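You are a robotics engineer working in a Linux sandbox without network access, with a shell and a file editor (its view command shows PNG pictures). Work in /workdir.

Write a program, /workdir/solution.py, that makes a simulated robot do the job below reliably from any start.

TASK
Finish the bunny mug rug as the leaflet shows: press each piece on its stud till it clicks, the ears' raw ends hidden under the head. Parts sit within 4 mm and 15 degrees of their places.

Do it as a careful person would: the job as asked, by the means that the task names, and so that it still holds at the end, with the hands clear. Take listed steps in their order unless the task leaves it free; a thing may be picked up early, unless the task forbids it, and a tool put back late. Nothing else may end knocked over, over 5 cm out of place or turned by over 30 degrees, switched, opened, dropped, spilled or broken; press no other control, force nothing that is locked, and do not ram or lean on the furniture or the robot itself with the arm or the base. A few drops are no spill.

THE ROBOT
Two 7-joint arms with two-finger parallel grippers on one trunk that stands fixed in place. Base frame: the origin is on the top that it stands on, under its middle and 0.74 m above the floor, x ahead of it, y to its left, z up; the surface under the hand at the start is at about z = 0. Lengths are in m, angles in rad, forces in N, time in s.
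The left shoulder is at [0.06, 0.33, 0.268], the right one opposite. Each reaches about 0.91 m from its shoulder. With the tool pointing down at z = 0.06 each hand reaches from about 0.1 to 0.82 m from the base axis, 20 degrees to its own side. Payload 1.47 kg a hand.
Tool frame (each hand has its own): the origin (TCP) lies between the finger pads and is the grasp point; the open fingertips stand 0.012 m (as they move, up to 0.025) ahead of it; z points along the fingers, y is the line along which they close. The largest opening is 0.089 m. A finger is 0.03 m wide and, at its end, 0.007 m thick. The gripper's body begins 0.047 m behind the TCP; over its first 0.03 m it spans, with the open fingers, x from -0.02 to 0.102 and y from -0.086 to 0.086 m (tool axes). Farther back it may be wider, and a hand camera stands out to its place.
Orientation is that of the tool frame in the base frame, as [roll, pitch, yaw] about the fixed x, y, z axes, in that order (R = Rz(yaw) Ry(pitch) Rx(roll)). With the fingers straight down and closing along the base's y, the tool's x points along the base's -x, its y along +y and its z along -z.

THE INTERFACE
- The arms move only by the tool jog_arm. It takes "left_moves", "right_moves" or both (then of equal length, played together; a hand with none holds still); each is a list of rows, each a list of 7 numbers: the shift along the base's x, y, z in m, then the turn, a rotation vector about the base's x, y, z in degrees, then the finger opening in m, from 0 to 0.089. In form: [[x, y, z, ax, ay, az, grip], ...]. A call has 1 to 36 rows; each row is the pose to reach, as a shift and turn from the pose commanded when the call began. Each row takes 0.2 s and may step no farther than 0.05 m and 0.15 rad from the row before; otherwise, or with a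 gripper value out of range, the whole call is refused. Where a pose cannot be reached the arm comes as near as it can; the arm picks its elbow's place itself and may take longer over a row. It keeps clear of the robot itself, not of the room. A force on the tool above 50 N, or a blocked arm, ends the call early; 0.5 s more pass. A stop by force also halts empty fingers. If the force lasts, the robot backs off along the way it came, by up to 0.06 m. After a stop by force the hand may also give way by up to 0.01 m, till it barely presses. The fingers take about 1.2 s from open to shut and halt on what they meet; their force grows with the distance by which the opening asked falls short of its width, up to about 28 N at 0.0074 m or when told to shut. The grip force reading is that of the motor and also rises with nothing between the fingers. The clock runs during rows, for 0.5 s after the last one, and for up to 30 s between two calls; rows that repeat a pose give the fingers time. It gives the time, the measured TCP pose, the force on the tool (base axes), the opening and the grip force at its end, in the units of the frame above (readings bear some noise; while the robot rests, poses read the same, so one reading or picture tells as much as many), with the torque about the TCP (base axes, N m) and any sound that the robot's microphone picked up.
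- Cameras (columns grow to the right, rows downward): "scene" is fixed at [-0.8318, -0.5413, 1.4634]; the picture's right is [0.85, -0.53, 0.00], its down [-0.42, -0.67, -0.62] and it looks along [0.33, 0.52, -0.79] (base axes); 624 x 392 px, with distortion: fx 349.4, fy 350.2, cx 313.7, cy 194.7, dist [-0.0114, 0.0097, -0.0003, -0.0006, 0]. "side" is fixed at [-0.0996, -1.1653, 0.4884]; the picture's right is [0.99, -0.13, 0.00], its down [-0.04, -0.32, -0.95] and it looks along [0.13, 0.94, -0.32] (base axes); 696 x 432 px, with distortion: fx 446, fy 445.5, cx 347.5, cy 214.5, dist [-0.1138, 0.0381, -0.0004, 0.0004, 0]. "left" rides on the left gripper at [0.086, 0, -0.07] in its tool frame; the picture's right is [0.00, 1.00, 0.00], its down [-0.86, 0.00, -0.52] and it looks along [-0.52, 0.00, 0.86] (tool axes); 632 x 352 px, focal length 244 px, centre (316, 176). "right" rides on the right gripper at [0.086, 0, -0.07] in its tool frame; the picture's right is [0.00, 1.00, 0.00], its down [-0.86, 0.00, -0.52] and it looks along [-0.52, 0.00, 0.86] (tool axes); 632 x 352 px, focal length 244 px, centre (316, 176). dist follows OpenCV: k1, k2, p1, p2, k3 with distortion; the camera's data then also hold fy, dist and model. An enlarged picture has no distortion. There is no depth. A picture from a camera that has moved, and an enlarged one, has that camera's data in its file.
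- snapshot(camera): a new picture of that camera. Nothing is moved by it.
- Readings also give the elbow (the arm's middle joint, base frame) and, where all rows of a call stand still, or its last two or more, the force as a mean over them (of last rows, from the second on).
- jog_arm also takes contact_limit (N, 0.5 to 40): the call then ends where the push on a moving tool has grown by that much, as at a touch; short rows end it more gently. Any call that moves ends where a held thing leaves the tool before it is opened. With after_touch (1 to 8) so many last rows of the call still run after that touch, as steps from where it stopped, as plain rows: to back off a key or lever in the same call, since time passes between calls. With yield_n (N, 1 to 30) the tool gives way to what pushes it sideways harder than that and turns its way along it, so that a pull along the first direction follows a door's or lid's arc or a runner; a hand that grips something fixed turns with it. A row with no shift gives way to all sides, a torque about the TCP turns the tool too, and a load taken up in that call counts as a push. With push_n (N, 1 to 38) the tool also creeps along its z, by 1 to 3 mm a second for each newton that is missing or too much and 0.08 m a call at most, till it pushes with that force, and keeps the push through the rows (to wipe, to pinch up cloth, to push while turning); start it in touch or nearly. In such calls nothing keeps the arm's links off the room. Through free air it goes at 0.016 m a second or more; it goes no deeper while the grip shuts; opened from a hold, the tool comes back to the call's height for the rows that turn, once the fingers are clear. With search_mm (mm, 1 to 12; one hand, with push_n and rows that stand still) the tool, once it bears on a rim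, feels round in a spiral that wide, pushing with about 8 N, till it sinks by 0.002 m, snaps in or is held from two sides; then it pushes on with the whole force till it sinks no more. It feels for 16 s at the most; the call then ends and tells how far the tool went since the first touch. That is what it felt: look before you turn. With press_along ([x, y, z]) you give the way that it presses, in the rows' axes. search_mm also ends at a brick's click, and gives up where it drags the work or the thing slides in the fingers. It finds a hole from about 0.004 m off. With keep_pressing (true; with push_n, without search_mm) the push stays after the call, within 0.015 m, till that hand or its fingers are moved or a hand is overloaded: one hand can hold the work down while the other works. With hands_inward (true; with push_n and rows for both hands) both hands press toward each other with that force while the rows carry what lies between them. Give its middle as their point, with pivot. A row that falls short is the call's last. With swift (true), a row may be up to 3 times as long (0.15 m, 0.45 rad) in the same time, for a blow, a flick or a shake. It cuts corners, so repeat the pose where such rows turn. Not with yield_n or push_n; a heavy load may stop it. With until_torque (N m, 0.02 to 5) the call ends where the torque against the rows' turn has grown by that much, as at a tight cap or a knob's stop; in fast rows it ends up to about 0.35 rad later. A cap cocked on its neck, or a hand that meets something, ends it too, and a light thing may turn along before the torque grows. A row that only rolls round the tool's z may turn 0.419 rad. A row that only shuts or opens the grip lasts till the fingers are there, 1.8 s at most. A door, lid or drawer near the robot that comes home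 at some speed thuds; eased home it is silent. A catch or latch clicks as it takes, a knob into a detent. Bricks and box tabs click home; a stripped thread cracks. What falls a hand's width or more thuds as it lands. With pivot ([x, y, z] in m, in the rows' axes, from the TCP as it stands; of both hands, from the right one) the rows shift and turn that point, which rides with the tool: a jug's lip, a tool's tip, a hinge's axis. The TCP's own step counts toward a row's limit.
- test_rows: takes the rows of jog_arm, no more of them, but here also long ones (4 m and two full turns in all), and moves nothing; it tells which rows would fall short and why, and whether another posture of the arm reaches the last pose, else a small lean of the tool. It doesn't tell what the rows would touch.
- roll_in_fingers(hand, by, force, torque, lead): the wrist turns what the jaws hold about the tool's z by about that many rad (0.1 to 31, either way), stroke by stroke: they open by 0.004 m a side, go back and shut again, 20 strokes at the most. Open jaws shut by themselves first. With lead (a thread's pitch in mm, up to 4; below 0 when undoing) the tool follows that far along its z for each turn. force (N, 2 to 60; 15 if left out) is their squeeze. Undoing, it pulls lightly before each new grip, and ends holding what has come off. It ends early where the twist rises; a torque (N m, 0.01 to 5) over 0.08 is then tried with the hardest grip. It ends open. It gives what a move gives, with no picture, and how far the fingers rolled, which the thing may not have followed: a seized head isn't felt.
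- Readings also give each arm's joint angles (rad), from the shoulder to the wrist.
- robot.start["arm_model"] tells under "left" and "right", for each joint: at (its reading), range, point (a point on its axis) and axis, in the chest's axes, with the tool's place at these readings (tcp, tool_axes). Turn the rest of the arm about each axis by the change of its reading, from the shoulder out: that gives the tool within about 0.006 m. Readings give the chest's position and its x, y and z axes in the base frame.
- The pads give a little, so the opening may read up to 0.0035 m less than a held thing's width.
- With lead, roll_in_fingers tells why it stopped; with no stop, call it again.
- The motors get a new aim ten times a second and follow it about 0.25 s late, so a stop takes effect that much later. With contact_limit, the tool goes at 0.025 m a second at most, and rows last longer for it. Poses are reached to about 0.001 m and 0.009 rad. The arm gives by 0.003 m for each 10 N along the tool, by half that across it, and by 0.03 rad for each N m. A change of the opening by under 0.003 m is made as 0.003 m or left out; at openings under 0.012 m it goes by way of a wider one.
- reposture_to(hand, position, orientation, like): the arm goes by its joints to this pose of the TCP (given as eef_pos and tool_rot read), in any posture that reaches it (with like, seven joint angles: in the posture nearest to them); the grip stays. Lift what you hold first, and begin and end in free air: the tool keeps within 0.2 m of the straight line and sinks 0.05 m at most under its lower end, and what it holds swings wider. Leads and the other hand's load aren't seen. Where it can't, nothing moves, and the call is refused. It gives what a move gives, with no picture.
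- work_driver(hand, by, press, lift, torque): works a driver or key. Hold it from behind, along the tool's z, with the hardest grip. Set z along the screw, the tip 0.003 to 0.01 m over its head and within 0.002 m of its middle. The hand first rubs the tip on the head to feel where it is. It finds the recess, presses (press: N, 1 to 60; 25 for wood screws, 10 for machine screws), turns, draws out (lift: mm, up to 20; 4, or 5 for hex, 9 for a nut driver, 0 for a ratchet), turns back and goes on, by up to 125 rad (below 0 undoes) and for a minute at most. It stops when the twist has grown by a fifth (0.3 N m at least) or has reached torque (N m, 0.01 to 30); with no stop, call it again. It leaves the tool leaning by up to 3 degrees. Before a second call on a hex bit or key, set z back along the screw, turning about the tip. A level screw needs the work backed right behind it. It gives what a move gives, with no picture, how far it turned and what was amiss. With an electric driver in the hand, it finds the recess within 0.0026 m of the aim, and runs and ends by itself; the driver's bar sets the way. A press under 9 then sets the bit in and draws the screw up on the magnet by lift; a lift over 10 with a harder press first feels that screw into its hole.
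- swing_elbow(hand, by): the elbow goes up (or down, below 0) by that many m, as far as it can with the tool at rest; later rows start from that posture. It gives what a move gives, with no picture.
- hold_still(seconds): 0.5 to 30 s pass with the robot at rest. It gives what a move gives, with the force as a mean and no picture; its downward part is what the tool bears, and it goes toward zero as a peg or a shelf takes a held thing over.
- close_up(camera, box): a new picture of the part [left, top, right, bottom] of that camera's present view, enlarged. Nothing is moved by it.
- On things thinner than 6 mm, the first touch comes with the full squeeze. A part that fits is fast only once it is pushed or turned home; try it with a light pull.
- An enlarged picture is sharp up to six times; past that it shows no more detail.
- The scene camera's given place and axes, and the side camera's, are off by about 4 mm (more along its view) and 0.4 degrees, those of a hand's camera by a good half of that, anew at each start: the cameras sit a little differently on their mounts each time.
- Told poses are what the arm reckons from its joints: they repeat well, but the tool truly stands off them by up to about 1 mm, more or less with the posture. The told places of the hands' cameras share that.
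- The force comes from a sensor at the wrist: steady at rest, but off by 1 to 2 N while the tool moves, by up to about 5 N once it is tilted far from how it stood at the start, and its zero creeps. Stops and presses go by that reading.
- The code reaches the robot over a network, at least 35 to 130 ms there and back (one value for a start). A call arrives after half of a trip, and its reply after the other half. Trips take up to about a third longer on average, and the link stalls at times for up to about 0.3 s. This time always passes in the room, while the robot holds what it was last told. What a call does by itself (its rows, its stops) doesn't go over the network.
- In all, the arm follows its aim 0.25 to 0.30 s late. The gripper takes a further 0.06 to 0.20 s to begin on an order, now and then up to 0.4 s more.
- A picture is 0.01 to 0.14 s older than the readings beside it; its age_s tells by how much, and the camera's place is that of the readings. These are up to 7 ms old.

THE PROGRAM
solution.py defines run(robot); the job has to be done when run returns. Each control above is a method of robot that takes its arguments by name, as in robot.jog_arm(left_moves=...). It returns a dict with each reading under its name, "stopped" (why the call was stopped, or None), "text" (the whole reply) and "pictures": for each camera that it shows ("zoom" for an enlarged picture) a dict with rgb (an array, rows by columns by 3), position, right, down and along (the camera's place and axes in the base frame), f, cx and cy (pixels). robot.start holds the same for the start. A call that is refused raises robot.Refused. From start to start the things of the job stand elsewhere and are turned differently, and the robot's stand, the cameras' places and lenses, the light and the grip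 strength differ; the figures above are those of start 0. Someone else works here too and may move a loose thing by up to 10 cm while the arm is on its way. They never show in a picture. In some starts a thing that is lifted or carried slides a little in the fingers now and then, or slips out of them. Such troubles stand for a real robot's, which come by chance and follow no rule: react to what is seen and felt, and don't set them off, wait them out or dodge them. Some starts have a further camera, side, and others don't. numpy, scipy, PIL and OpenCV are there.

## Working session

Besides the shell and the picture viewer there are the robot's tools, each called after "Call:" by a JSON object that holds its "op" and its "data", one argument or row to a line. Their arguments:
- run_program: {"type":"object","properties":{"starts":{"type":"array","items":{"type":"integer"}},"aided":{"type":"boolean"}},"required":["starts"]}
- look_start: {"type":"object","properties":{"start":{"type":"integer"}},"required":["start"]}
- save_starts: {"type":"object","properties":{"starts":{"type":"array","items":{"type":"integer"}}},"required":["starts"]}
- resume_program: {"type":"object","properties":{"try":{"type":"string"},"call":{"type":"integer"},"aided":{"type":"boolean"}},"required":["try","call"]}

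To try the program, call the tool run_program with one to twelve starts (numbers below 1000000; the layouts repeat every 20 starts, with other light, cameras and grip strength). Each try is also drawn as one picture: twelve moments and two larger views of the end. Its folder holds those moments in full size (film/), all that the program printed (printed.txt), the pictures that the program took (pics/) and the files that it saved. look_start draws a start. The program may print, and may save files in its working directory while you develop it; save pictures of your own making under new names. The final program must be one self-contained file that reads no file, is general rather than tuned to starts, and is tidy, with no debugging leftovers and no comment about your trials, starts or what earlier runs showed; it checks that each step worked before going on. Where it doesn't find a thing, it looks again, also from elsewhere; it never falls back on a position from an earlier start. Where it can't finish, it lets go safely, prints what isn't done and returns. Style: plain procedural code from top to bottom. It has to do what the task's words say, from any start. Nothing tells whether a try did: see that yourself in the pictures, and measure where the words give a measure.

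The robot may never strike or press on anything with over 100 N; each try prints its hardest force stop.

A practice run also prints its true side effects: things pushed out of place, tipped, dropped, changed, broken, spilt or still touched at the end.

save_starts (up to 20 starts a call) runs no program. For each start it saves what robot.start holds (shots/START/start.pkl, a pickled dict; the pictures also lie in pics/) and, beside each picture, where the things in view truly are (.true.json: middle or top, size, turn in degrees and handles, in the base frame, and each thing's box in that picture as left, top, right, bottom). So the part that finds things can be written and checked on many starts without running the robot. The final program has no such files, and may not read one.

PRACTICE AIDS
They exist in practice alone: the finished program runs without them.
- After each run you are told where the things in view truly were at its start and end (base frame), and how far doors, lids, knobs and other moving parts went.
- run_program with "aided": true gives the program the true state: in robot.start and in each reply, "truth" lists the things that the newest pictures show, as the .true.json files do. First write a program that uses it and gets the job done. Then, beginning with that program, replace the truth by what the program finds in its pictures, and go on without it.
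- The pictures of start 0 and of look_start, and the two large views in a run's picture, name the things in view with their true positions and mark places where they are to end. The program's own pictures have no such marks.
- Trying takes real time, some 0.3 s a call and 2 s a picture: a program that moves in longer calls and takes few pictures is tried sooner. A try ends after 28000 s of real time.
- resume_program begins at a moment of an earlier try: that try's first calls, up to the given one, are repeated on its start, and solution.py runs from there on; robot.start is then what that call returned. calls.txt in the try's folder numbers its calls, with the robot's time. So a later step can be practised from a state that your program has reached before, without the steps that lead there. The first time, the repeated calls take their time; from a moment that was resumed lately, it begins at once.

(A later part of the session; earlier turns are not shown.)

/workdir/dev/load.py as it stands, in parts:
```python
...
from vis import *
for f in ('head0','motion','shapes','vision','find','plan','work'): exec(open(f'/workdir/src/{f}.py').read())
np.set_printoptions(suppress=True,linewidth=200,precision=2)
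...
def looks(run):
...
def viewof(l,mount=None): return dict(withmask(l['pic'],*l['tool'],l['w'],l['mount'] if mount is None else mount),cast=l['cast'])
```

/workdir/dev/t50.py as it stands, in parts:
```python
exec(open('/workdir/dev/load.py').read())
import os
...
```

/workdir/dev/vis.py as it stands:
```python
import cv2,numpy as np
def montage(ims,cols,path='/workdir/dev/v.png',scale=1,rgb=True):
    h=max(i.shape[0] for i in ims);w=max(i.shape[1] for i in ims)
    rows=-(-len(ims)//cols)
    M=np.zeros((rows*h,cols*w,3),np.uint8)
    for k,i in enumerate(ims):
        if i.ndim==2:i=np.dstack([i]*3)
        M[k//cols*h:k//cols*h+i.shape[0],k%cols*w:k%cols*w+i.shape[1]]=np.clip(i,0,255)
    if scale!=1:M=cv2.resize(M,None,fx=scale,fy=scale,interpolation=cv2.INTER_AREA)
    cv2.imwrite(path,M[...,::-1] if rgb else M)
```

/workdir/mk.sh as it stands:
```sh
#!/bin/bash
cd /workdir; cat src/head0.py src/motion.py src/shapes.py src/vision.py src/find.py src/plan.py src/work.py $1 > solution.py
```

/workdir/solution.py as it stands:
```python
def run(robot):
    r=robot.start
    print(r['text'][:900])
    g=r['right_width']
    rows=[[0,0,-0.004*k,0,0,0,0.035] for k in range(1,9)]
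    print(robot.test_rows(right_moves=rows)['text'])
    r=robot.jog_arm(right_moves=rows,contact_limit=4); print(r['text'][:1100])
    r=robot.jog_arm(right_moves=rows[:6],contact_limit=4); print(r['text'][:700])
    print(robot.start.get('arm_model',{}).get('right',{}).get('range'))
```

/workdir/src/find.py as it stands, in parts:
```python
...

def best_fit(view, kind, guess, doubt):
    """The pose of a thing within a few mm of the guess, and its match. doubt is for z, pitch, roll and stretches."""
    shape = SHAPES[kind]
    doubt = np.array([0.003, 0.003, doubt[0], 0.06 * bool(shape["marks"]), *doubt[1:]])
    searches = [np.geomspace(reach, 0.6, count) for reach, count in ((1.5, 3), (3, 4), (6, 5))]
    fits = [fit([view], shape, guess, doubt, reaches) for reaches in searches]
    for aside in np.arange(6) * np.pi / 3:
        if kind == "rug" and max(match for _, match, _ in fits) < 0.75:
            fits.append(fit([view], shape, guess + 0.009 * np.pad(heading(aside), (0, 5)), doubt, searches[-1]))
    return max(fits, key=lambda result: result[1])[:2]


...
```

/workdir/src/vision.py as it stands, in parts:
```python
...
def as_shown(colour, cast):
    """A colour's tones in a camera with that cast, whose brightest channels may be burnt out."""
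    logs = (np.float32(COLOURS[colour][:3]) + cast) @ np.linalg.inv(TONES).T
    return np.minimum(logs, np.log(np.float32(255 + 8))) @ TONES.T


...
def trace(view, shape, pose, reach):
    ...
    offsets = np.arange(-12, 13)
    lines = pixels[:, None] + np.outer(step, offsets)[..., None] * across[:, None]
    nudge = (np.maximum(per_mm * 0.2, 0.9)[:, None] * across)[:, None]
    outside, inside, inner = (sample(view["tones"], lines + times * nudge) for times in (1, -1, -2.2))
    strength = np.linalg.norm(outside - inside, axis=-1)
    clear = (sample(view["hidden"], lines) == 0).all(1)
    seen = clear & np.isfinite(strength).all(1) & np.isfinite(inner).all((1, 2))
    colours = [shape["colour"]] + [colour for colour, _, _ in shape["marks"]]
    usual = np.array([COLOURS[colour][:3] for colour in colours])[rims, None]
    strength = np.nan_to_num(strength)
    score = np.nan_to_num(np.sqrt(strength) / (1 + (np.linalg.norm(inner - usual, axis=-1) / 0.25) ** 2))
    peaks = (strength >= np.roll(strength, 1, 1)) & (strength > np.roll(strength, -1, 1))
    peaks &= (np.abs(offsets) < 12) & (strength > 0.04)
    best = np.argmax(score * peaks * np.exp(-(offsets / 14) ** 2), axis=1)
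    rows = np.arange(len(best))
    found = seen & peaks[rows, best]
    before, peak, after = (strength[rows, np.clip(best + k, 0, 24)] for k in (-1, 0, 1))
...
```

```bash
cd /workdir && cat > dev/t52.py <<'EOF'
exec(open('/workdir/dev/load.py').read())
O={}
for f in ('head0','motion','shapes','vision','find','plan','work'): exec(open(f'/workdir/src/{f}.py').read().replace('COLOURS[colour][:3] for colour in colours','as_shown(colour, view["cast"]) for colour in colours'),O)
from collections import defaultdict
for run in sys.argv[1:]:
  R=defaultdict(list)
  for n,l in looks(run).items():
    if 'kind' not in l or l['coarse'] or l['kind']=='rug': continue
    v=viewof(l)
    a,b=best_fit(v,l['kind'],l['guess'],l['doubt']),O['best_fit'](v,l['kind'],l['guess'],l['doubt'])
    R[l['hand'][0],l['kind']].append((a[1],b[1],np.hypot(*(a[0]-b[0])[:2])*1000))
  print(run,' '.join(f"{k[0]}{k[1]}:{np.mean(v,0)[0]:.2f}>{np.mean(v,0)[1]:.2f}({np.max(v,0)[2]:.1f})" for k,v in sorted(R.items())))
EOF
python3 dev/t52.py 031_start106 031_start105 031_start108 029_start9
```

```text
031_start106 lbow:0.85>0.81(0.1) lcarrot:0.74>0.67(0.6) lear:0.73>0.73(0.0) leye:0.94>0.99(0.0) lhead:0.80>0.78(0.0) lnose:1.00>1.00(0.0) lpaw:0.88>0.85(0.1) rear:0.70>0.73(0.2) reye:0.70>0.75(0.1) rhead:0.70>0.73(0.0) rnose:0.73>0.68(0.2) rpaw:0.87>0.87(0.1)
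031_start105 lbow:0.81>0.84(0.1) lcarrot:0.65>0.75(0.1) lear:0.75>0.76(0.1) leye:0.99>0.97(0.0) lhead:0.77>0.80(0.0) lnose:1.00>1.00(0.0) lpaw:0.90>0.91(0.0) rcarrot:0.64>0.67(0.1) rear:0.75>0.76(0.2) reye:0.76>0.76(4.1) rhead:0.72>0.74(0.0) rnose:0.61>0.62(0.0) rpaw:0.87>0.89(0.0)
031_start108 lbow:0.82>0.84(0.0) lcarrot:0.70>0.73(0.0) lear:0.73>0.74(0.1) leye:0.88>0.98(0.0) lhead:0.77>0.79(0.0) lnose:1.00>1.00(0.0) lpaw:0.88>0.89(0.0) rcarrot:0.67>0.64(0.6) rear:0.71>0.72(0.4) reye:0.72>0.75(0.1) rhead:0.70>0.70(0.1) rnose:0.69>0.67(0.0)
029_start9 lear:0.75>0.77(0.2) leye:0.58>0.60(0.1) lhead:0.73>0.78(0.0) lnose:0.67>0.69(0.0) lpaw:0.82>0.87(0.1) rbow:0.80>0.83(0.0) rcarrot:0.73>0.69(0.5) rear:0.82>0.82(0.1) reye:0.68>0.71(0.1) rhead:0.74>0.75(0.0) rnose:0.77>0.69(0.0) rpaw:0.86>0.86(0.0)
```

```bash
cd /workdir && ./mk.sh dev/tail.py && awk 'length>120{print FILENAME":"FNR": "$0}' src/*.py
```

```text
(no output)
```

Call:
{"op": "run_program", "data": {
  "starts": [106,208,215,229,233,200,236,214],
  "aided": true
}}

```text
start 106: the program ran to its end; ended at 813 s after 487 calls; force stops 0; side effects: none; picture: runs/036_start106/film.png
truly, at the start (base frame, m): padded floral ear middle [0.487, 0.295, 0.008], turned 42.0 degrees; padded floral ear middle [0.514, -0.265, 0.008], turned -22.0 degrees; felt paw middle [0.371, 0.376, 0.008], turned 66.0 degrees; felt paw middle [0.239, -0.258, 0.008], turned 30.0 degrees; dotted bow middle [0.262, 0.328, 0.008], turned 7.0 degrees; felt carrot middle [0.199, -0.095, 0.009], turned 48.0 degrees; felt bunny head middle [0.33, 0.24, 0.01], turned 29.0 degrees; button eye middle [0.274, -0.198, 0.008], turned -89.0 degrees; button nose middle [0.245, -0.346, 0.008], turned 1.0 degrees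; leaflet middle [0.677, 0.02, 0.133], turned -90.0 degrees; bunny mug rug middle [0.387, 0.02, 0.014], turned -90.0 degrees; teal class mat middle [0.382, 0.02, 0.002], turned -90.0 degrees
truly, at the end (base frame, m): padded floral ear middle [0.441, 0.106, 0.015], turned -89.0 degrees; padded floral ear middle [0.442, 0.063, 0.015], turned -90.0 degrees; felt paw middle [0.312, 0.129, 0.015], turned -88.0 degrees; felt paw middle [0.314, 0.037, 0.015], turned -89.0 degrees; dotted bow middle [0.313, 0.083, 0.015], turned -88.0 degrees; felt carrot middle [0.42, 0.011, 0.015], turned -87.0 degrees; felt bunny head middle [0.361, 0.084, 0.028], turned -89.0 degrees; button eye middle [0.368, 0.103, 0.036], turned 45.0 degrees; button eye middle [0.369, 0.065, 0.036], turned -88.0 degrees; button nose middle [0.354, 0.084, 0.036], turned -177.0 degrees; red fabric middle [0.314, -0.523, 0.021], its own corners [[0.376, -0.575, 0.014], [0.322, -0.429, 0.003], [0.314, -0.565, 0.045], [0.292, -0.682, 0.001]], 20% lying open
Every piece has clicked. Not seen in place: none
calls 487 surveys 1 steps 12

start 208: the program ran to its end; ended at 846 s after 556 calls; force stops 0; side effects: none; picture: runs/036_start208/film.png
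truly, at the start (base frame, m): padded floral ear middle [0.491, 0.224, 0.008], turned -110.0 degrees; padded floral ear middle [0.379, -0.345, 0.008], turned 60.0 degrees; felt paw middle [0.519, 0.361, 0.008], turned -11.0 degrees; felt paw middle [0.202, -0.186, 0.008], turned -47.0 degrees; dotted bow middle [0.19, 0.246, 0.008], turned 144.0 degrees; felt carrot middle [0.255, -0.355, 0.008], turned 26.0 degrees; felt bunny head middle [0.216, -0.003, 0.01], turned 78.0 degrees; button eye middle [0.448, -0.273, 0.008], turned 142.0 degrees; button nose middle [0.533, -0.256, 0.008], turned -39.0 degrees; bunny mug rug middle [0.387, 0.02, 0.014], turned -90.0 degrees; teal class mat middle [0.382, 0.02, 0.002], turned -90.0 degrees; leaflet middle [0.677, 0.02, 0.133], turned -90.0 degrees
truly, at the end (base frame, m): padded floral ear middle [0.437, 0.1, 0.015], turned -90.0 degrees; padded floral ear middle [0.437, 0.059, 0.015], turned -89.0 degrees; felt paw middle [0.308, 0.124, 0.015], turned -89.0 degrees; felt paw middle [0.309, 0.032, 0.015], turned -90.0 degrees; dotted bow middle [0.308, 0.078, 0.015], turned -89.0 degrees; felt carrot middle [0.415, 0.005, 0.015], turned -91.0 degrees; felt bunny head middle [0.356, 0.078, 0.028], turned -89.0 degrees; button eye middle [0.364, 0.097, 0.036], turned 55.0 degrees; button eye middle [0.364, 0.059, 0.036], turned 144.0 degrees; button nose middle [0.349, 0.078, 0.036], turned -124.0 degrees; red fabric middle [0.314, -0.523, 0.021], its own corners [[0.376, -0.575, 0.014], [0.322, -0.429, 0.003], [0.314, -0.565, 0.045], [0.292, -0.682, 0.001]], 20% lying open
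Every piece has clicked. Not seen in place: none
calls 556 surveys 1 steps 16

start 215: the program ran to its end; ended at 687 s after 458 calls; force stops 0; side effects: none; picture: runs/036_start215/film.png
truly, at the start (base frame, m): padded floral ear middle [0.487, 0.297, 0.008], turned 87.0 degrees; padded floral ear middle [0.436, -0.156, 0.008], turned 152.0 degrees; felt paw middle [0.25, 0.355, 0.008], turned -17.0 degrees; felt paw middle [0.238, -0.093, 0.008], turned 32.0 degrees; dotted bow middle [0.312, 0.35, 0.008], turned 14.0 degrees; felt carrot middle [0.232, 0.006, 0.008], turned -160.0 degrees; felt bunny head middle [0.214, 0.211, 0.01], turned -10.0 degrees; button eye middle [0.477, -0.251, 0.008], turned -159.0 degrees; button eye middle [0.395, -0.337, 0.005], turned -95.0 degrees; button nose middle [0.344, -0.228, 0.008], turned 144.0 degrees; leaflet middle [0.677, 0.07, 0.133], turned -90.0 degrees; bunny mug rug middle [0.387, 0.07, 0.014], turned -90.0 degrees; teal class mat middle [0.382, 0.07, 0.002], turned -90.0 degrees
truly, at the end (base frame, m): padded floral ear middle [0.44, 0.152, 0.015], turned -90.0 degrees; padded floral ear middle [0.44, 0.111, 0.015], turned -89.0 degrees; felt paw middle [0.311, 0.177, 0.015], turned -89.0 degrees; felt paw middle [0.311, 0.085, 0.015], turned -89.0 degrees; dotted bow middle [0.311, 0.131, 0.015], turned 93.0 degrees; felt carrot middle [0.416, 0.057, 0.015], turned -88.0 degrees; felt bunny head middle [0.359, 0.131, 0.028], turned -89.0 degrees; button eye middle [0.366, 0.15, 0.036], turned -159.0 degrees; button eye middle [0.367, 0.112, 0.036], turned -96.0 degrees; button nose middle [0.352, 0.131, 0.036], turned -125.0 degrees; red fabric middle [0.314,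 -0.473, 0.021], its own corners [[0.376, -0.525, 0.014], [0.322, -0.379, 0.003], [0.314, -0.515, 0.045], [0.292, -0.632, 0.001]], 20% lying open
Every piece has clicked. Not seen in place: none
calls 458 surveys 1 steps 12

start 229: the program ran to its end; ended at 763 s after 513 calls; force stops 0; side effects: none; picture: runs/036_start229/film.png
truly, at the start (base frame, m): padded floral ear middle [0.424, 0.107, 0.008], turned -72.0 degrees; padded floral ear middle [0.428, -0.387, 0.008], turned 158.0 degrees; felt paw middle [0.523, 0.248, 0.008], turned 67.0 degrees; felt paw middle [0.209, -0.166, 0.008], turned -151.0 degrees; dotted bow middle [0.538, -0.043, 0.008], turned -2.0 degrees; felt carrot middle [0.274, -0.446, 0.008], turned 127.0 degrees; felt bunny head middle [0.427, 0.271, 0.01], turned -153.0 degrees; button eye middle [0.533, -0.101, 0.008], turned 64.0 degrees; button eye middle [0.236, -0.332, 0.008], turned 175.0 degrees; button nose middle [0.265, -0.327, 0.008], turned 91.0 degrees; bunny mug rug middle [0.387, -0.08, 0.014], turned -90.0 degrees; teal class mat middle [0.382, -0.08, 0.002], turned -90.0 degrees; leaflet middle [0.679, -0.071, 0.133], turned -89.0 degrees
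truly, at the end (base frame, m): padded floral ear middle [0.44, 0.007, 0.015], turned -90.0 degrees; padded floral ear middle [0.44, -0.035, 0.015], turned -90.0 degrees; felt paw middle [0.311, -0.06, 0.015], turned -91.0 degrees; felt paw middle [0.311, 0.032, 0.015], turned -90.0 degrees; dotted bow middle [0.311, -0.014, 0.015], turned -89.0 degrees; felt carrot middle [0.417, -0.088, 0.015], turned -90.0 degrees; felt bunny head middle [0.359, -0.014, 0.028], turned -91.0 degrees; button eye middle [0.367, 0.005, 0.036], turned 63.0 degrees; button eye middle [0.367, -0.033, 0.036], turned 172.0 degrees; button nose middle [0.352, -0.014, 0.036], turned -179.0 degrees; red fabric middle [0.314, -0.623, 0.021], its own corners [[0.376, -0.675, 0.014], [0.322, -0.529, 0.003], [0.314, -0.665, 0.045], [0.292, -0.782, 0.001]], 20% lying open
Every piece has clicked. Not seen in place: none
calls 513 surveys 1 steps 14

start 233: the program ran to its end; ended at 895 s after 565 calls; force stops 0; side effects: none; picture: runs/036_start233/film.png
truly, at the start (base frame, m): padded floral ear middle [0.422, 0.152, 0.008], turned 6.0 degrees; padded floral ear middle [0.287, -0.468, 0.008], turned -25.0 degrees; felt paw middle [0.311, 0.086, 0.008], turned 168.0 degrees; felt paw middle [0.17, -0.222, 0.008], turned 150.0 degrees; dotted bow middle [0.498, 0.197, 0.008], turned -1.0 degrees; felt carrot middle [0.163, -0.456, 0.008], turned -124.0 degrees; felt bunny head middle [0.209, 0.179, 0.01], turned 107.0 degrees; button nose middle [0.402, -0.494, 0.008], turned 53.0 degrees; leaflet middle [0.627, -0.13, 0.133], turned -90.0 degrees; bunny mug rug middle [0.337, -0.13, 0.014], turned -90.0 degrees; teal class mat middle [0.332, -0.13, 0.002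], turned -90.0 degrees
truly, at the end (base frame, m): padded floral ear middle [0.391, -0.048, 0.015], turned -88.0 degrees; padded floral ear middle [0.392, -0.092, 0.015], turned -90.0 degrees; felt paw middle [0.262, -0.026, 0.015], turned -88.0 degrees; felt paw middle [0.263, -0.118, 0.015], turned -89.0 degrees; dotted bow middle [0.262, -0.072, 0.015], turned -88.0 degrees; felt carrot middle [0.369, -0.144, 0.015], turned -88.0 degrees; felt bunny head middle [0.31, -0.071, 0.028], turned -89.0 degrees; button eye middle [0.318, -0.052, 0.036], turned -94.0 degrees; button eye middle [0.319, -0.09, 0.036], turned -10.0 degrees; button nose middle [0.303, -0.071, 0.036], turned -35.0 degrees; red fabric middle [0.264, -0.673, 0.021], its own corners [[0.326, -0.725, 0.014], [0.272, -0.579, 0.003], [0.265, -0.715, 0.045], [0.242, -0.832, 0.001]], 20% lying open
Every piece has clicked. Not seen in place: none
calls 565 surveys 2 steps 17

start 200: the program ran to its end; ended at 956 s after 620 calls; force stops 0; side effects: none; picture: runs/036_start200/film.png
truly, at the start (base frame, m): padded floral ear middle [0.347, 0.319, 0.008], turned 81.0 degrees; padded floral ear middle [0.25, -0.36, 0.008], turned -135.0 degrees; felt paw middle [0.237, 0.078, 0.008], turned -52.0 degrees; felt paw middle [0.244, -0.227, 0.008], turned -134.0 degrees; dotted bow middle [0.306, 0.221, 0.008], turned 98.0 degrees; felt carrot middle [0.454, -0.411, 0.008], turned 101.0 degrees; felt bunny head middle [0.205, 0.17, 0.01], turned 79.0 degrees; button eye middle [0.503, -0.267, 0.008], turned 88.0 degrees; button nose middle [0.517, -0.371, 0.008], turned -160.0 degrees; leaflet middle [0.677, -0.03, 0.133], turned -90.0 degrees; bunny mug rug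 middle [0.387, -0.03, 0.014], turned -90.0 degrees; teal class mat middle [0.382, -0.03, 0.002], turned -90.0 degrees
truly, at the end (base frame, m): padded floral ear middle [0.443, 0.058, 0.015], turned -90.0 degrees; padded floral ear middle [0.442, 0.015, 0.015], turned -91.0 degrees; felt paw middle [0.314, 0.084, 0.015], turned -90.0 degrees; felt paw middle [0.313, -0.008, 0.015], turned -91.0 degrees; dotted bow middle [0.314, 0.038, 0.015], turned -90.0 degrees; felt carrot middle [0.418, -0.037, 0.015], turned -90.0 degrees; felt bunny head middle [0.362, 0.037, 0.028], turned -91.0 degrees; button eye middle [0.369, 0.018, 0.036], turned 87.0 degrees; button eye middle [0.37, 0.056, 0.036], turned 120.0 degrees; button nose middle [0.355, 0.037, 0.036], turned -71.0 degrees; red fabric middle [0.314, -0.573, 0.021], its own corners [[0.376, -0.625, 0.014], [0.322, -0.479, 0.003], [0.314, -0.615, 0.045], [0.292, -0.732, 0.001]], 20% lying open
Every piece has clicked. Not seen in place: none
calls 620 surveys 1 steps 20

start 236: the program ran to its end; ended at 826 s after 537 calls; force stops 0; side effects: none; picture: runs/036_start236/film.png
truly, at the start (base frame, m): padded floral ear middle [0.45, 0.212, 0.008], turned -147.0 degrees; padded floral ear middle [0.421, -0.283, 0.008], turned -62.0 degrees; felt paw middle [0.228, 0.061, 0.008], turned -10.0 degrees; felt paw middle [0.279, -0.41, 0.008], turned -52.0 degrees; dotted bow middle [0.539, 0.253, 0.008], turned 128.0 degrees; felt carrot middle [0.244, -0.325, 0.008], turned 53.0 degrees; felt bunny head middle [0.326, 0.244, 0.01], turned -72.0 degrees; button eye middle [0.531, -0.015, 0.008], turned -121.0 degrees; button eye middle [0.284, -0.244, 0.008], turned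 174.0 degrees; button nose middle [0.221, -0.115, 0.008], turned 118.0 degrees; bunny mug rug middle [0.387, -0.08, 0.014], turned -90.0 degrees; teal class mat middle [0.382, -0.08, 0.002], turned -90.0 degrees; leaflet middle [0.677, -0.08, 0.133], turned -90.0 degrees
truly, at the end (base frame, m): padded floral ear middle [0.446, 0.007, 0.015], turned -90.0 degrees; padded floral ear middle [0.445, -0.036, 0.015], turned -92.0 degrees; felt paw middle [0.317, 0.034, 0.015], turned -91.0 degrees; felt paw middle [0.315, -0.058, 0.015], turned -91.0 degrees; dotted bow middle [0.316, -0.012, 0.015], turned -91.0 degrees; felt carrot middle [0.42, -0.088, 0.015], turned -92.0 degrees; felt bunny head middle [0.364, -0.013, 0.028], turned -91.0 degrees; button eye middle [0.373, 0.006, 0.036], turned 178.0 degrees; button eye middle [0.372, -0.032, 0.036], turned 173.0 degrees; button nose middle [0.357, -0.013, 0.036], turned 28.0 degrees; red fabric middle [0.314, -0.623, 0.021], its own corners [[0.376, -0.675, 0.014], [0.322, -0.529, 0.003], [0.314, -0.665, 0.045], [0.292, -0.782, 0.001]], 20% lying open
Every piece has clicked. Not seen in place: none
calls 537 surveys 1 steps 16

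start 214: the program ran to its end; ended at 871 s after 579 calls; force stops 0; side effects: none; picture: runs/036_start214/film.png
truly, at the start (base frame, m): padded floral ear middle [0.2, -0.106, 0.008], turned 145.0 degrees; padded floral ear middle [0.506, -0.307, 0.008], turned 172.0 degrees; felt paw middle [0.426, 0.334, 0.008], turned 169.0 degrees; felt paw middle [0.33, -0.352, 0.008], turned -125.0 degrees; dotted bow middle [0.25, 0.29, 0.008], turned 139.0 degrees; felt carrot middle [0.239, -0.348, 0.008], turned -89.0 degrees; felt bunny head middle [0.511, 0.242, 0.01], turned 68.0 degrees; button eye middle [0.551, -0.171, 0.008], turned -72.0 degrees; button eye middle [0.245, -0.291, 0.008], turned 36.0 degrees; button nose middle [0.344, -0.258, 0.008], turned 40.0 degrees; bunny mug rug middle [0.387, -0.03, 0.014], turned -90.0 degrees; teal class mat middle [0.382, -0.03, 0.002], turned -90.0 degrees; leaflet middle [0.681, -0.02, 0.133], turned -90.0 degrees
truly, at the end (base frame, m): padded floral ear middle [0.442, 0.054, 0.015], turned -90.0 degrees; padded floral ear middle [0.442, 0.012, 0.015], turned -91.0 degrees; felt paw middle [0.313, 0.08, 0.015], turned -91.0 degrees; felt paw middle [0.313, -0.012, 0.015], turned -90.0 degrees; dotted bow middle [0.313, 0.034, 0.015], turned -90.0 degrees; felt carrot middle [0.418, -0.041, 0.015], turned -90.0 degrees; felt bunny head middle [0.361, 0.034, 0.028], turned -90.0 degrees; button eye middle [0.369, 0.053, 0.036], turned -75.0 degrees; button eye middle [0.369, 0.015, 0.036], turned 36.0 degrees; button nose middle [0.354, 0.034, 0.036], turned 129.0 degrees; red fabric middle [0.314, -0.573, 0.021], its own corners [[0.376, -0.625, 0.014], [0.322, -0.479, 0.003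], [0.314, -0.615, 0.045], [0.292, -0.732, 0.001]], 20% lying open
Every piece has clicked. Not seen in place: none
calls 579 surveys 1 steps 17
```

```bash
cd /workdir && ./odd 036_start{106,208,215,229,233,200,236,214} | grep -v "reposture\|see .* m [5-9][0-9]\|put down\|changed by as much" | cut -c1-140
```

```text
== 036_start106
[head] 185 ! stopped in row 6 (left hand): the held thing left the tool []
[carrot] 390 grasp right SHIFT r0.272 wrist-103 lean-0.00 W24.6
[carrot] 421 lower left [0.6 0.6 5.6] F[-0.2 -0.7 0.1] w18.9 g14.0
== 036_start208
[left eye] 295 see eye [1.1 0.5 -0. 0. 0. 0.] @ [364 99 47 1] m 49 T(363,99,z43,y141,t16)
[left eye] 298 see eye [1. 0.4 -0. 0. -0. 0.] @ [364 99 44 1] m 49 T(363,98,z40,y141,t16)
[left eye] 301 lower left [0.2 0.5 6.1] F[-0.6 0.2 1.7] w14.0 g24.6
[right paw] 385 grasp left SHIFT r0.534 wrist118 lean-0.00 W29.8
[carrot] 438 grasp right SHIFT r0.215 wrist-37 lean-0.00 W19.4
[bow] 493 grasp left SHIFT r0.152 wrist-4 lean-0.42 W22.2
== 036_start215
[left ear] 60 grasp left SHIFT r0.405 wrist0 lean-0.00 W37.1
[head] 172 ! stopped in row 5 (left hand): the held thing left the tool []
[right eye] 249 grasp right SHIFT r0.336 wrist91 lean-0.00 W13.4
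== 036_start229
[left ear] 60 pick False F[-0.5 0.1 0.2] w48.8 g0.1
[head] 205 see rug [0.2 -1.2 0.4 0. 0. -0.] @ [386 -80 4 1] m 44 T(386,-81,z3,y1,t0)
[right eye] 286 grasp right SHIFT r0.170 wrist1 lean-0.26 W13.5
[right paw] 374 grasp left SHIFT r0.470 wrist-73 lean-0.00 W29.8
== 036_start233
[right eye] 249 grasp right SHIFT r0.151 wrist-62 lean-0.42 W13.5
[right eye] 269 pick False F[-0.2 -0.9 0.3] w23.2 g0.0
[right eye] 305 SURVEY True  bow(496,200) carrot(162,-455) eye(200,-110) paw(310,90) paw(171,-220)
[right paw] 412 grasp right SHIFT r0.155 wrist16 lean-0.42 W29.8
[carrot] 462 grasp right SHIFT r0.157 wrist17 lean-0.26 W24.6
== 036_start200
[right ear] 134 lower left [-0.5 -0.1 35.3] F[0. 0. 0.] w48.7 g0.1
[right ear] 136 pick False F[0.1 -0.1 0.1] w48.7 g0.0
[right ear] 140 grasp right SHIFT r0.234 wrist-28 lean-0.00 W27.8
[head] 222 grasp left SHIFT r0.217 wrist126 lean-0.00 W59.2
[head] 260 see rug [-0.2 0.2 0.5 -0. 0. 0.1] @ [388 -30 3 0] m 43 T(387,-30,z3,y0,t0)
[left eye] 311 grasp right SHIFT r0.282 wrist-60 lean-0.00 W13.5
[carrot] 460 grasp right SHIFT r0.402 wrist9 lean-0.00 W25.0
[carrot] 510 lower left [0.1 0.6 6.7] F[-0.1 -0.1 0.6] w18.7 g13.8
[bow] 568 lower left [-0.1 -0.1 6.6] F[-0.5 -0.2 0.8] w47.5 g24.9
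== 036_start236
[head] 154 pick False F[0.2 -0.2 0.6] w69.3 g0.1
[left paw] 303 lower left [0.4 0.2 5.8] F[-0.3 -0.8 0.2] w24.9 g14.1
[carrot] 389 grasp right SHIFT r0.180 wrist-40 lean-0.26 W24.6
[carrot] 411 ! stopped in row 9 (right hand): the held thing left the tool []
[carrot] 427 ! stopped in row 6 (right hand): the held thing left the tool []
[bow] 486 lower left [1. -0.5 6.2] F[0.1 0.1 1.6] w47.7 g25.1
== 036_start214
[left ear] 58 grasp right SHIFT r0.266 wrist-3 lean-0.00 W39.0
[right ear] 137 ! stopped in row 11 (right hand): the held thing left the tool []
[right ear] 144 locate ear [0.7 -3.6 0.3 1.2 -0.8 -4.5] @ [458 -181 3 -58] s0.68 m 48 T(459,-183,z2,y-58,t6)
[right ear] 144 grasp right SHIFT r0.427 wrist91 lean-0.00 W39.0
```

```bash
cd /workdir && grep -h "bow.*,t[3-9][0-9])\|bow.*,t1[0-9][0-9])" runs/0[23]*/log.txt | wc -l; grep "bow.*,t[3-9][0-9])" runs/0[23]*/log.txt | sed 's/  */ /g; s/runs.//; s/.log.txt//' | cut -c1-150 | head -40
```

```text
11
025_start18:1725 DROP bow [303. 246. 45. -9.] rug [357. 173.] T(321,284,z8,y-31,t59)
025_start18:1756 locate bow None @ [321 278 9 145] s0.57 m 24 T(321,284,z8,y-31,t59)
029_start5:1374 DROP bow [335. 92. 45. -5.] rug [402. 18.] T(345,126,z9,y-46,t66)
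029_start5:1378 locate bow None @ [335 92 31 -5] s0.49 m 26 T(345,126,z9,y-46,t66)
029_start5:1413 locate bow [ 1. -0.4 1.1 5.9 0.1 -0.7] @ [348 124 9 134] s0.63 m 43 T(345,126,z9,y-46,t66)
029_start5:1422 locate bow [-2.1 -0.7 3.9 -0.6 -2. 2. ] @ [349 123 9 140] s0.64 m 41 T(345,126,z9,y-46,t66)
029_start5:1438 locate bow None @ [334 192 3 139] s0.65 m 24 T(326,194,z3,y-40,t90)
029_start5:1476 locate bow None @ [331 196 3 326] s0.56 m 29 T(326,194,z3,y-40,t90)
029_start5:1517 locate bow None @ [327 193 3 327] s0.56 m 31 T(326,194,z3,y-40,t90)
029_start5:1555 locate bow None @ [328 193 3 126] s0.56 m 31 T(326,194,z3,y-40,t90)
029_start5:1696 locate bow None @ [478 644 0 90] s0.26 m 0 T(326,194,z3,y-40,t90)
```

```bash
cd /workdir && cp -r src src_old8 && ./mk.sh && wc solution.py && python -m py_compile solution.py && sed -n 1,260p solution.py
```

```text
 1200  7738 61793 solution.py
"""Finishes the bunny mug rug in the leaflet's order.

The hand cameras find the rug and the loose pieces by their colours and outlines. Each piece is taken up, lined up over
its stud by sight, let down, looked at again, and pressed with the fingertips till it clicks. A piece that lies
awkwardly or slides in the fingers is first laid on free mat; one that isn't where it was is searched for anew.
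"""
from contextlib import suppress
from itertools import product

import cv2
import numpy as np
from scipy.optimize import least_squares
from scipy.spatial.transform import Rotation

SIDE = {"left": 1, "right": -1}
WIDEST = 0.089                                          # the fingers' largest opening
SQUEEZE = 0.010                                         # how far under a piece's width they shut
CRUISE, HOVER, CARRY = 0.11, 0.09, 0.075                # the TCP's height for long moves, for looking and for carrying
MAX_MISS, MAX_TWIST = 0.004, np.radians(15)             # how far off its place a piece may end
TIPPED = 1.1                                            # the farthest lean at which the wrist clears the table
FIRM_PUSH = 33                                          # N
TOO_HEAVY = 0.9                                         # N; no piece weighs as much, the rug does
TRIES = 15                                              # goes at one step
EASY_POSTURE = [0.0, -0.3, 0.0, 2.0, 0.0, 1.4, 0.0]
MAT_TOP = 0.003
FIELD = np.array([-0.1, -0.76]), np.array([0.78, 1.42])  # corner and size of the part of the table that is searched
CELL = 0.0015
TONES = np.float32([[1, -1, 0], [0, -1, 1], [0.1, 0.1, 0.1]])
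CAMERA_AT = np.array([0.086, 0.0, -0.07])               # a hand's camera in its tool frame
CAMERA_AXES = np.array([[0, 1, 0], [-0.8567, 0, -0.5158], [-0.5158, 0, 0.8567]]).T


# ---------------------------------------------------------------- moving the arms

def wrap(angle):
    return (angle + np.pi) % (2 * np.pi) - np.pi


def heading(angle):
    return np.array([np.cos(angle), np.sin(angle), 0.0])


def at_height(point, z):
    return np.array([point[0], point[1], z])


def upright(yaw, lean=0.0):
    """Fingers down, the hand camera looking along yaw; lean turns its view toward the vertical."""
    return Rotation.from_euler("yz", [lean + np.pi, yaw]).as_matrix()


def yaw_and_lean(axes):
    yaw = np.arctan2(-axes[0, 1], axes[1, 1])
    return yaw, np.arctan2(-axes[:, 2] @ heading(yaw), -axes[2, 2])


def tool(job, hand):
    reading = job["reading"]
    return np.array(reading[hand + "_eef_pos"]), Rotation.from_euler("xyz", reading[hand + "_tool_rot"]).as_matrix()


def joint(job, hand, index):
    return job["reading"][hand + "_joint angles"][index]


def posture(job, hand, position, yaw):
    """The distance and bearing of a tool pose from the arm's foot, and the turn of the wrist that it takes."""
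    offset = position[:2] - job["foot"][hand]
    bearing = np.arctan2(offset[1], offset[0])
    return np.hypot(*offset), bearing, wrap(yaw - bearing - np.pi)


def posts(job):
    """Where the arms' feet and the trunk stand."""
    return [*job["foot"].values(), np.zeros(2)]


def tip_reach(opening):
    """How far the fingertips stand ahead of the TCP."""
    return np.sqrt(0.055 ** 2 - (opening / 2 - 0.009) ** 2) - 0.0297


def shift_to(job, hand, position, axes):
    here, now = tool(job, hand)
    return np.append(position - here, Rotation.from_matrix(axes @ now.T).as_rotvec(degrees=True))


def call(job, control, **arguments):
    """Works one of the robot's controls, keeps its readings and counts the clicks that are heard."""
    reply = getattr(job["robot"], control)(**arguments)
    job["reading"] = {**job["reading"], **reply}
    job["clicks"] += any("heard" in line and "snap" in line for line in reply["text"].splitlines())
    return reply


def jog(job, hand, shifts, **options):
    """Plays shifts as rows; tells why it was stopped, if it was."""
    rows = [[*map(float, shift), job["grip"][hand]] for shift in shifts]
    stopped = call(job, "jog_arm", **{hand + "_moves": rows}, **options)["stopped"]
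    if job["hold"] and "left the tool" in (stopped or ""):
        job["upset"].add(job["hold"]["piece"]["kind"])
        released(job, hand)
    return stopped


def set_grip(job, hand, opening):
    job["grip"][hand] = float(np.clip(opening, 0.0, WIDEST))
    jog(job, hand, np.zeros((3, 6)))


def path(job, hand, stops, step):
    """Poses on straight lines from the hand through the stops, the wrist turning the way that its last joint allows."""
    here, now = tool(job, hand)
    yaw, lean = yaw_and_lean(now)
    turned = posture(job, hand, here, yaw)[1] + np.pi + SIDE[hand] * joint(job, hand, 6)
    askew = Rotation.from_matrix(now @ upright(yaw, lean).T).as_rotvec()
    start = np.array([*here, turned + wrap(yaw - turned), lean, *askew])
    poses = []
    for point, axes in stops:
        yaw, lean = yaw_and_lean(axes)
        _, bearing, wrist = posture(job, hand, point, yaw)
        turn = wrap(yaw - start[3])
        end = np.array([*point, start[3] + turn if abs(turn) < 0.1 else bearing + wrist + np.pi, lean, 0, 0, 0])
        change = end - start
        angle = np.linalg.norm(change[3:5]) + np.linalg.norm(change[5:])
        count = max(np.linalg.norm(change[:3]) / step, angle / 0.13, 1)
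        poses += [(between[:3], Rotation.from_rotvec(between[5:]).as_matrix() @ upright(*between[3:5]))
                  for between in np.linspace(start, end, int(np.ceil(count)) + 1)[1:]]
        start = end
    return poses + poses[-1:]


def move(job, hand, *stops, step=0.035, **options):
    """Goes straight from stop to stop; tells whether the hand got to the last."""
    poses = path(job, hand, stops, step)
    for first in range(0, len(poses), 36):
        part = poses[first:first + 36]
        stopped = jog(job, hand, [shift_to(job, hand, *pose) for pose in part], **options)
        short = shift_to(job, hand, *part[-1])
        if stopped or np.linalg.norm(short[:3]) > 0.004 or np.linalg.norm(short[3:]) > 2:
            return False
    return True


def raise_elbow(job, hand, needs_must):
    """The elbow sinks or the shoulder twists as the hand moves about, and the arm then runs out of travel."""
    if abs(joint(job, hand, 2)) > 0.35:
        with suppress(job["robot"].Refused):
            call(job, "swing_elbow", hand=hand, by=0.3)
    if abs(joint(job, hand, 2)) > 1.2 and (needs_must or not job["hold"]):
        here, now = tool(job, hand)
        spot, axes = np.append(job["foot"][hand] + [0.3, 0], 0.3), upright(np.pi)
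        move(job, hand, (at_height(here, spot[2]), now), (spot, axes))
        with suppress(job["robot"].Refused):
            call(job, "reposture_to", hand=hand, position=spot.tolist(), like=EASY_POSTURE,
                 orientation=Rotation.from_matrix(axes).as_euler("xyz").tolist())


def travel(job, hand, position, axes, height=CRUISE):
    """A long move by way of the lane between the arms' feet and the leaflet, where the hand has room to turn."""
    for again in (False, True):
        here, now = tool(job, hand)
        enter, leave = (np.array([np.clip(x, 0.30, job["leaflet"] - 0.11), y, max(z, height)])
                        for x, y, z in (here, position))
        move(job, hand, (at_height(here, enter[2]), now), (enter, now), (leave, axes))
        raise_elbow(job, hand, again)
        if move(job, hand, (at_height(position, leave[2]), axes), (position, axes)):
            return True
    return False


def park(job, hand):
    """Swings an arm out to its own side, clear of the work and of the other arm."""
    spot = np.append(job["foot"][hand], 0.25) + 0.42 * heading(SIDE[hand] * 1.5)
    if np.linalg.norm(tool(job, hand)[0] - spot) > 0.03:
        travel(job, hand, np.array([0.3, SIDE[hand] * 0.58, 0.25]), upright(np.pi + SIDE[hand] * 0.8))
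        move(job, hand, (spot, upright(np.pi + SIDE[hand] * 1.5)))


def call_up(job, hand):
    """Makes this the working arm: parks the other and brings this one to the lane."""
    park(job, "left" if hand == "right" else "right")
    job["hand"] = hand
    if abs(tool(job, hand)[0][1]) > 0.7:
        move(job, hand, (np.array([0.3, SIDE[hand] * 0.58, 0.25]), upright(np.pi + SIDE[hand] * 0.8)))


# ---------------------------------------------------------------- what the things look like
# Drawings are in mm, x toward the top of the leaflet's pictures and y toward their left.

def mirrored(half):
    """A whole outline from its left half, given from top to bottom."""
    half = np.array(half, float)
    return np.vstack([half, half[::-1] * [1, -1]])


def oval(x, y, length, width=None, power=2.0):
    turn = np.linspace(0, 2 * np.pi, 48, endpoint=False)
    unit = np.stack([np.cos(turn), np.sin(turn)], 1)
    return [x, y] + np.sign(unit) * np.abs(unit) ** (2 / power) * [length / 2, (width or length) / 2]


def box(x0, x1, y0, y1):
    return np.array([(x1, y0), (x1, y1), (x0, y1), (x0, y0)], float)


def dots(colour, height, size, *places):
    return [(colour, height, oval(x, y, size)) for x, y in places]


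EAR = mirrored([(60.3, 0.75), (51.6, 6.8), (43, 10.4), (33.7, 13.8), (17.6, 17.3), (8.9, 18.7), (-7.2, 19.5),
                (-16.5, 19.1), (-33.8, 17.8), (-51.2, 14.6), (-60.2, 12.5)])
RAW_END = mirrored([(-51.85, 0.01), (-53.85, 3.35), (-51.85, 6.7), (-53.85, 10.1), (-51.85, 13.4), (-59.5, 11.9)])
CARROT = mirrored([(36.4, 1.9), (34.0, 7.3), (26.7, 11.7), (17.0, 12.5), (5.2, 11.5), (-10.2, 9.2), (-26.8, 4.9),
                   (-35.9, 1.2)])
LEAVES = mirrored([(35.6, 1.9), (33.6, 6.6), (26.7, 11.0), (20.6, 11.2), (17.4, 7.85), (21.2, 3.9), (17.4, 0.01)])
BOW = mirrored([(7.8, 0.01), (10.5, 10.5), (11.5, 16.5), (10.9, 19.8), (8.1, 22.8), (5.0, 23.7), (-5.0, 23.7),
                (-8.1, 22.8), (-10.9, 19.8), (-11.5, 16.5), (-10.5, 10.5), (-7.8, 0.01)])

# An edge's profile is a list of (height, inset); a mark is (colour, height, outline); socket is the socket's x.
PADDED = [(0.0, 0.7), (2.0, 0.0), (8.4, 0.0), (10.4, 0.9)]
DOMED = [(0.0, 0.4), (1.0, 0.0), (7.5, 0.0), (8.9, 1.1), (10.2, 3.0)]
PLAIN = dict(profile=PADDED, marks=[], socket=0.0, symmetry=1)
SHAPES = {
    "ear": dict(PLAIN, colour="pink", border=3, fill="floral", outline=EAR, socket=-49.0,
                marks=[("white", 10.4, RAW_END)]),
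    "head": dict(PLAIN, colour="cream", soft=True, outline=oval(0, 0, 59.2, 89.2, 2.3),
                 marks=dots("blush", 10.4, 12, (-9.0, -26.7), (-9.0, 26.7))
                 + dots("steel", 10.9, 11.2, (7.85, 18.85), (7.85, -18.85), (-7.05, 0))),
    "paw": dict(PLAIN, colour="cream", soft=True, outline=oval(0, 0, 33.7, 29.8, 2.22),
                marks=dots("pink", 10.4, 12, (-4.1, 0))
                + dots("pink", 10.4, 5.55, (8.95, 0), (5.15, 8.03), (5.15, -8.03))),
    "carrot": dict(PLAIN, colour="orange", soft=True, outline=CARROT, socket=4.5, marks=[("green", 10.4, LEAVES)]),
    "bow": dict(PLAIN, colour="blue", symmetry=2, outline=BOW, marks=[("navy", 10.0, oval(0, 0, 15, 10.1, 8))],
                profile=[(0.0, 1.4), (1.9, 0.0), (8.0, 0.0), (10.0, 0.7)]),
    "eye": dict(PLAIN, colour="black", gloss=0.12, symmetry=12, profile=DOMED, outline=oval(0, 0, 13.5)),
    "nose": dict(PLAIN, colour="red", gloss=0.028, symmetry=12, profile=DOMED, outline=oval(0, 0, 15.35)),
    "rug": dict(PLAIN, colour="pink", border=8, profile=[(0, 0), (5, 0), (6.1, 0.4)], outline=box(-100, 100, -135, 135),
                marks=[("tan", 6.1, box(-91.4, 91.4, -35, 126.4))]
                + dots("cream", 16.4, 38, (-31.8, 61.9))
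                + dots("steel", 6.5, 11.6, (4.1, 82.8), (4.1, 41), (34.9, -11.9))
                + dots("steel", 6.5, 11.6, (-75.6, 107.7), (-75.6, 16.1), (-75.6, 61.9))
                + dots("steel", 17.4, 11.6, (-27.8, 61.9))),
}

# A colour is its three tones, then how far its hues and its brightness may stray.
COLOURS = dict(
    mat=(-0.54, -0.03, 1.34, 0.2, 0.2), table=(0.03, -0.07, 1.53, 0.1, 0.15), pink=(0.42, 0.09, 1.47, 0.16, 0.12),
    blush=(0.26, -0.04, 1.53, 0.07, 0.12), cream=(0.07, -0.15, 1.56, 0.07, 0.1), white=(0.01, -0.02, 1.58, 0.1, 0.1),
    steel=(0.02, -0.04, 1.52, 0.09, 0.15), tan=(0.21, -0.39, 1.47, 0.1, 0.12), floral=(0.18, -0.35, 1.37, 0.25, 0.12),
    orange=(0.62, -0.75, 1.41, 0.2, 0.15), green=(-0.42, -0.58, 1.37, 0.2, 0.15), blue=(-0.19, 0.19, 1.48, 0.12, 0.12),
    navy=(-0.31, 0.38, 1.38, 0.15, 0.12), red=(0.7, 0.18, 1.42, 0.2, 0.15), black=(0.01, -0.02, 1.16, 0.15, 0.12))

# The leaflet's steps. A stud is given on the drawing of what bears it. The fingers take a piece at grip, turned by turn
# or half a turn more, their tips lift above its underside. To spare its neighbours they set it down with its socket's
# end tipped by dip and their tips at least floor above the seat. They press it at press from its socket, open by
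# spread.
STEP = dict(on="rug", grip=(0, 0), turn=0.0, lift=0.0025, dip=0.0, floor=0.0005, press=0.0, spread=0.0)
EAR_STEP = dict(STEP, kind="ear", grip=(6, 0), lift=0.004, dip=0.14, press=2.0)
STEPS = [
```

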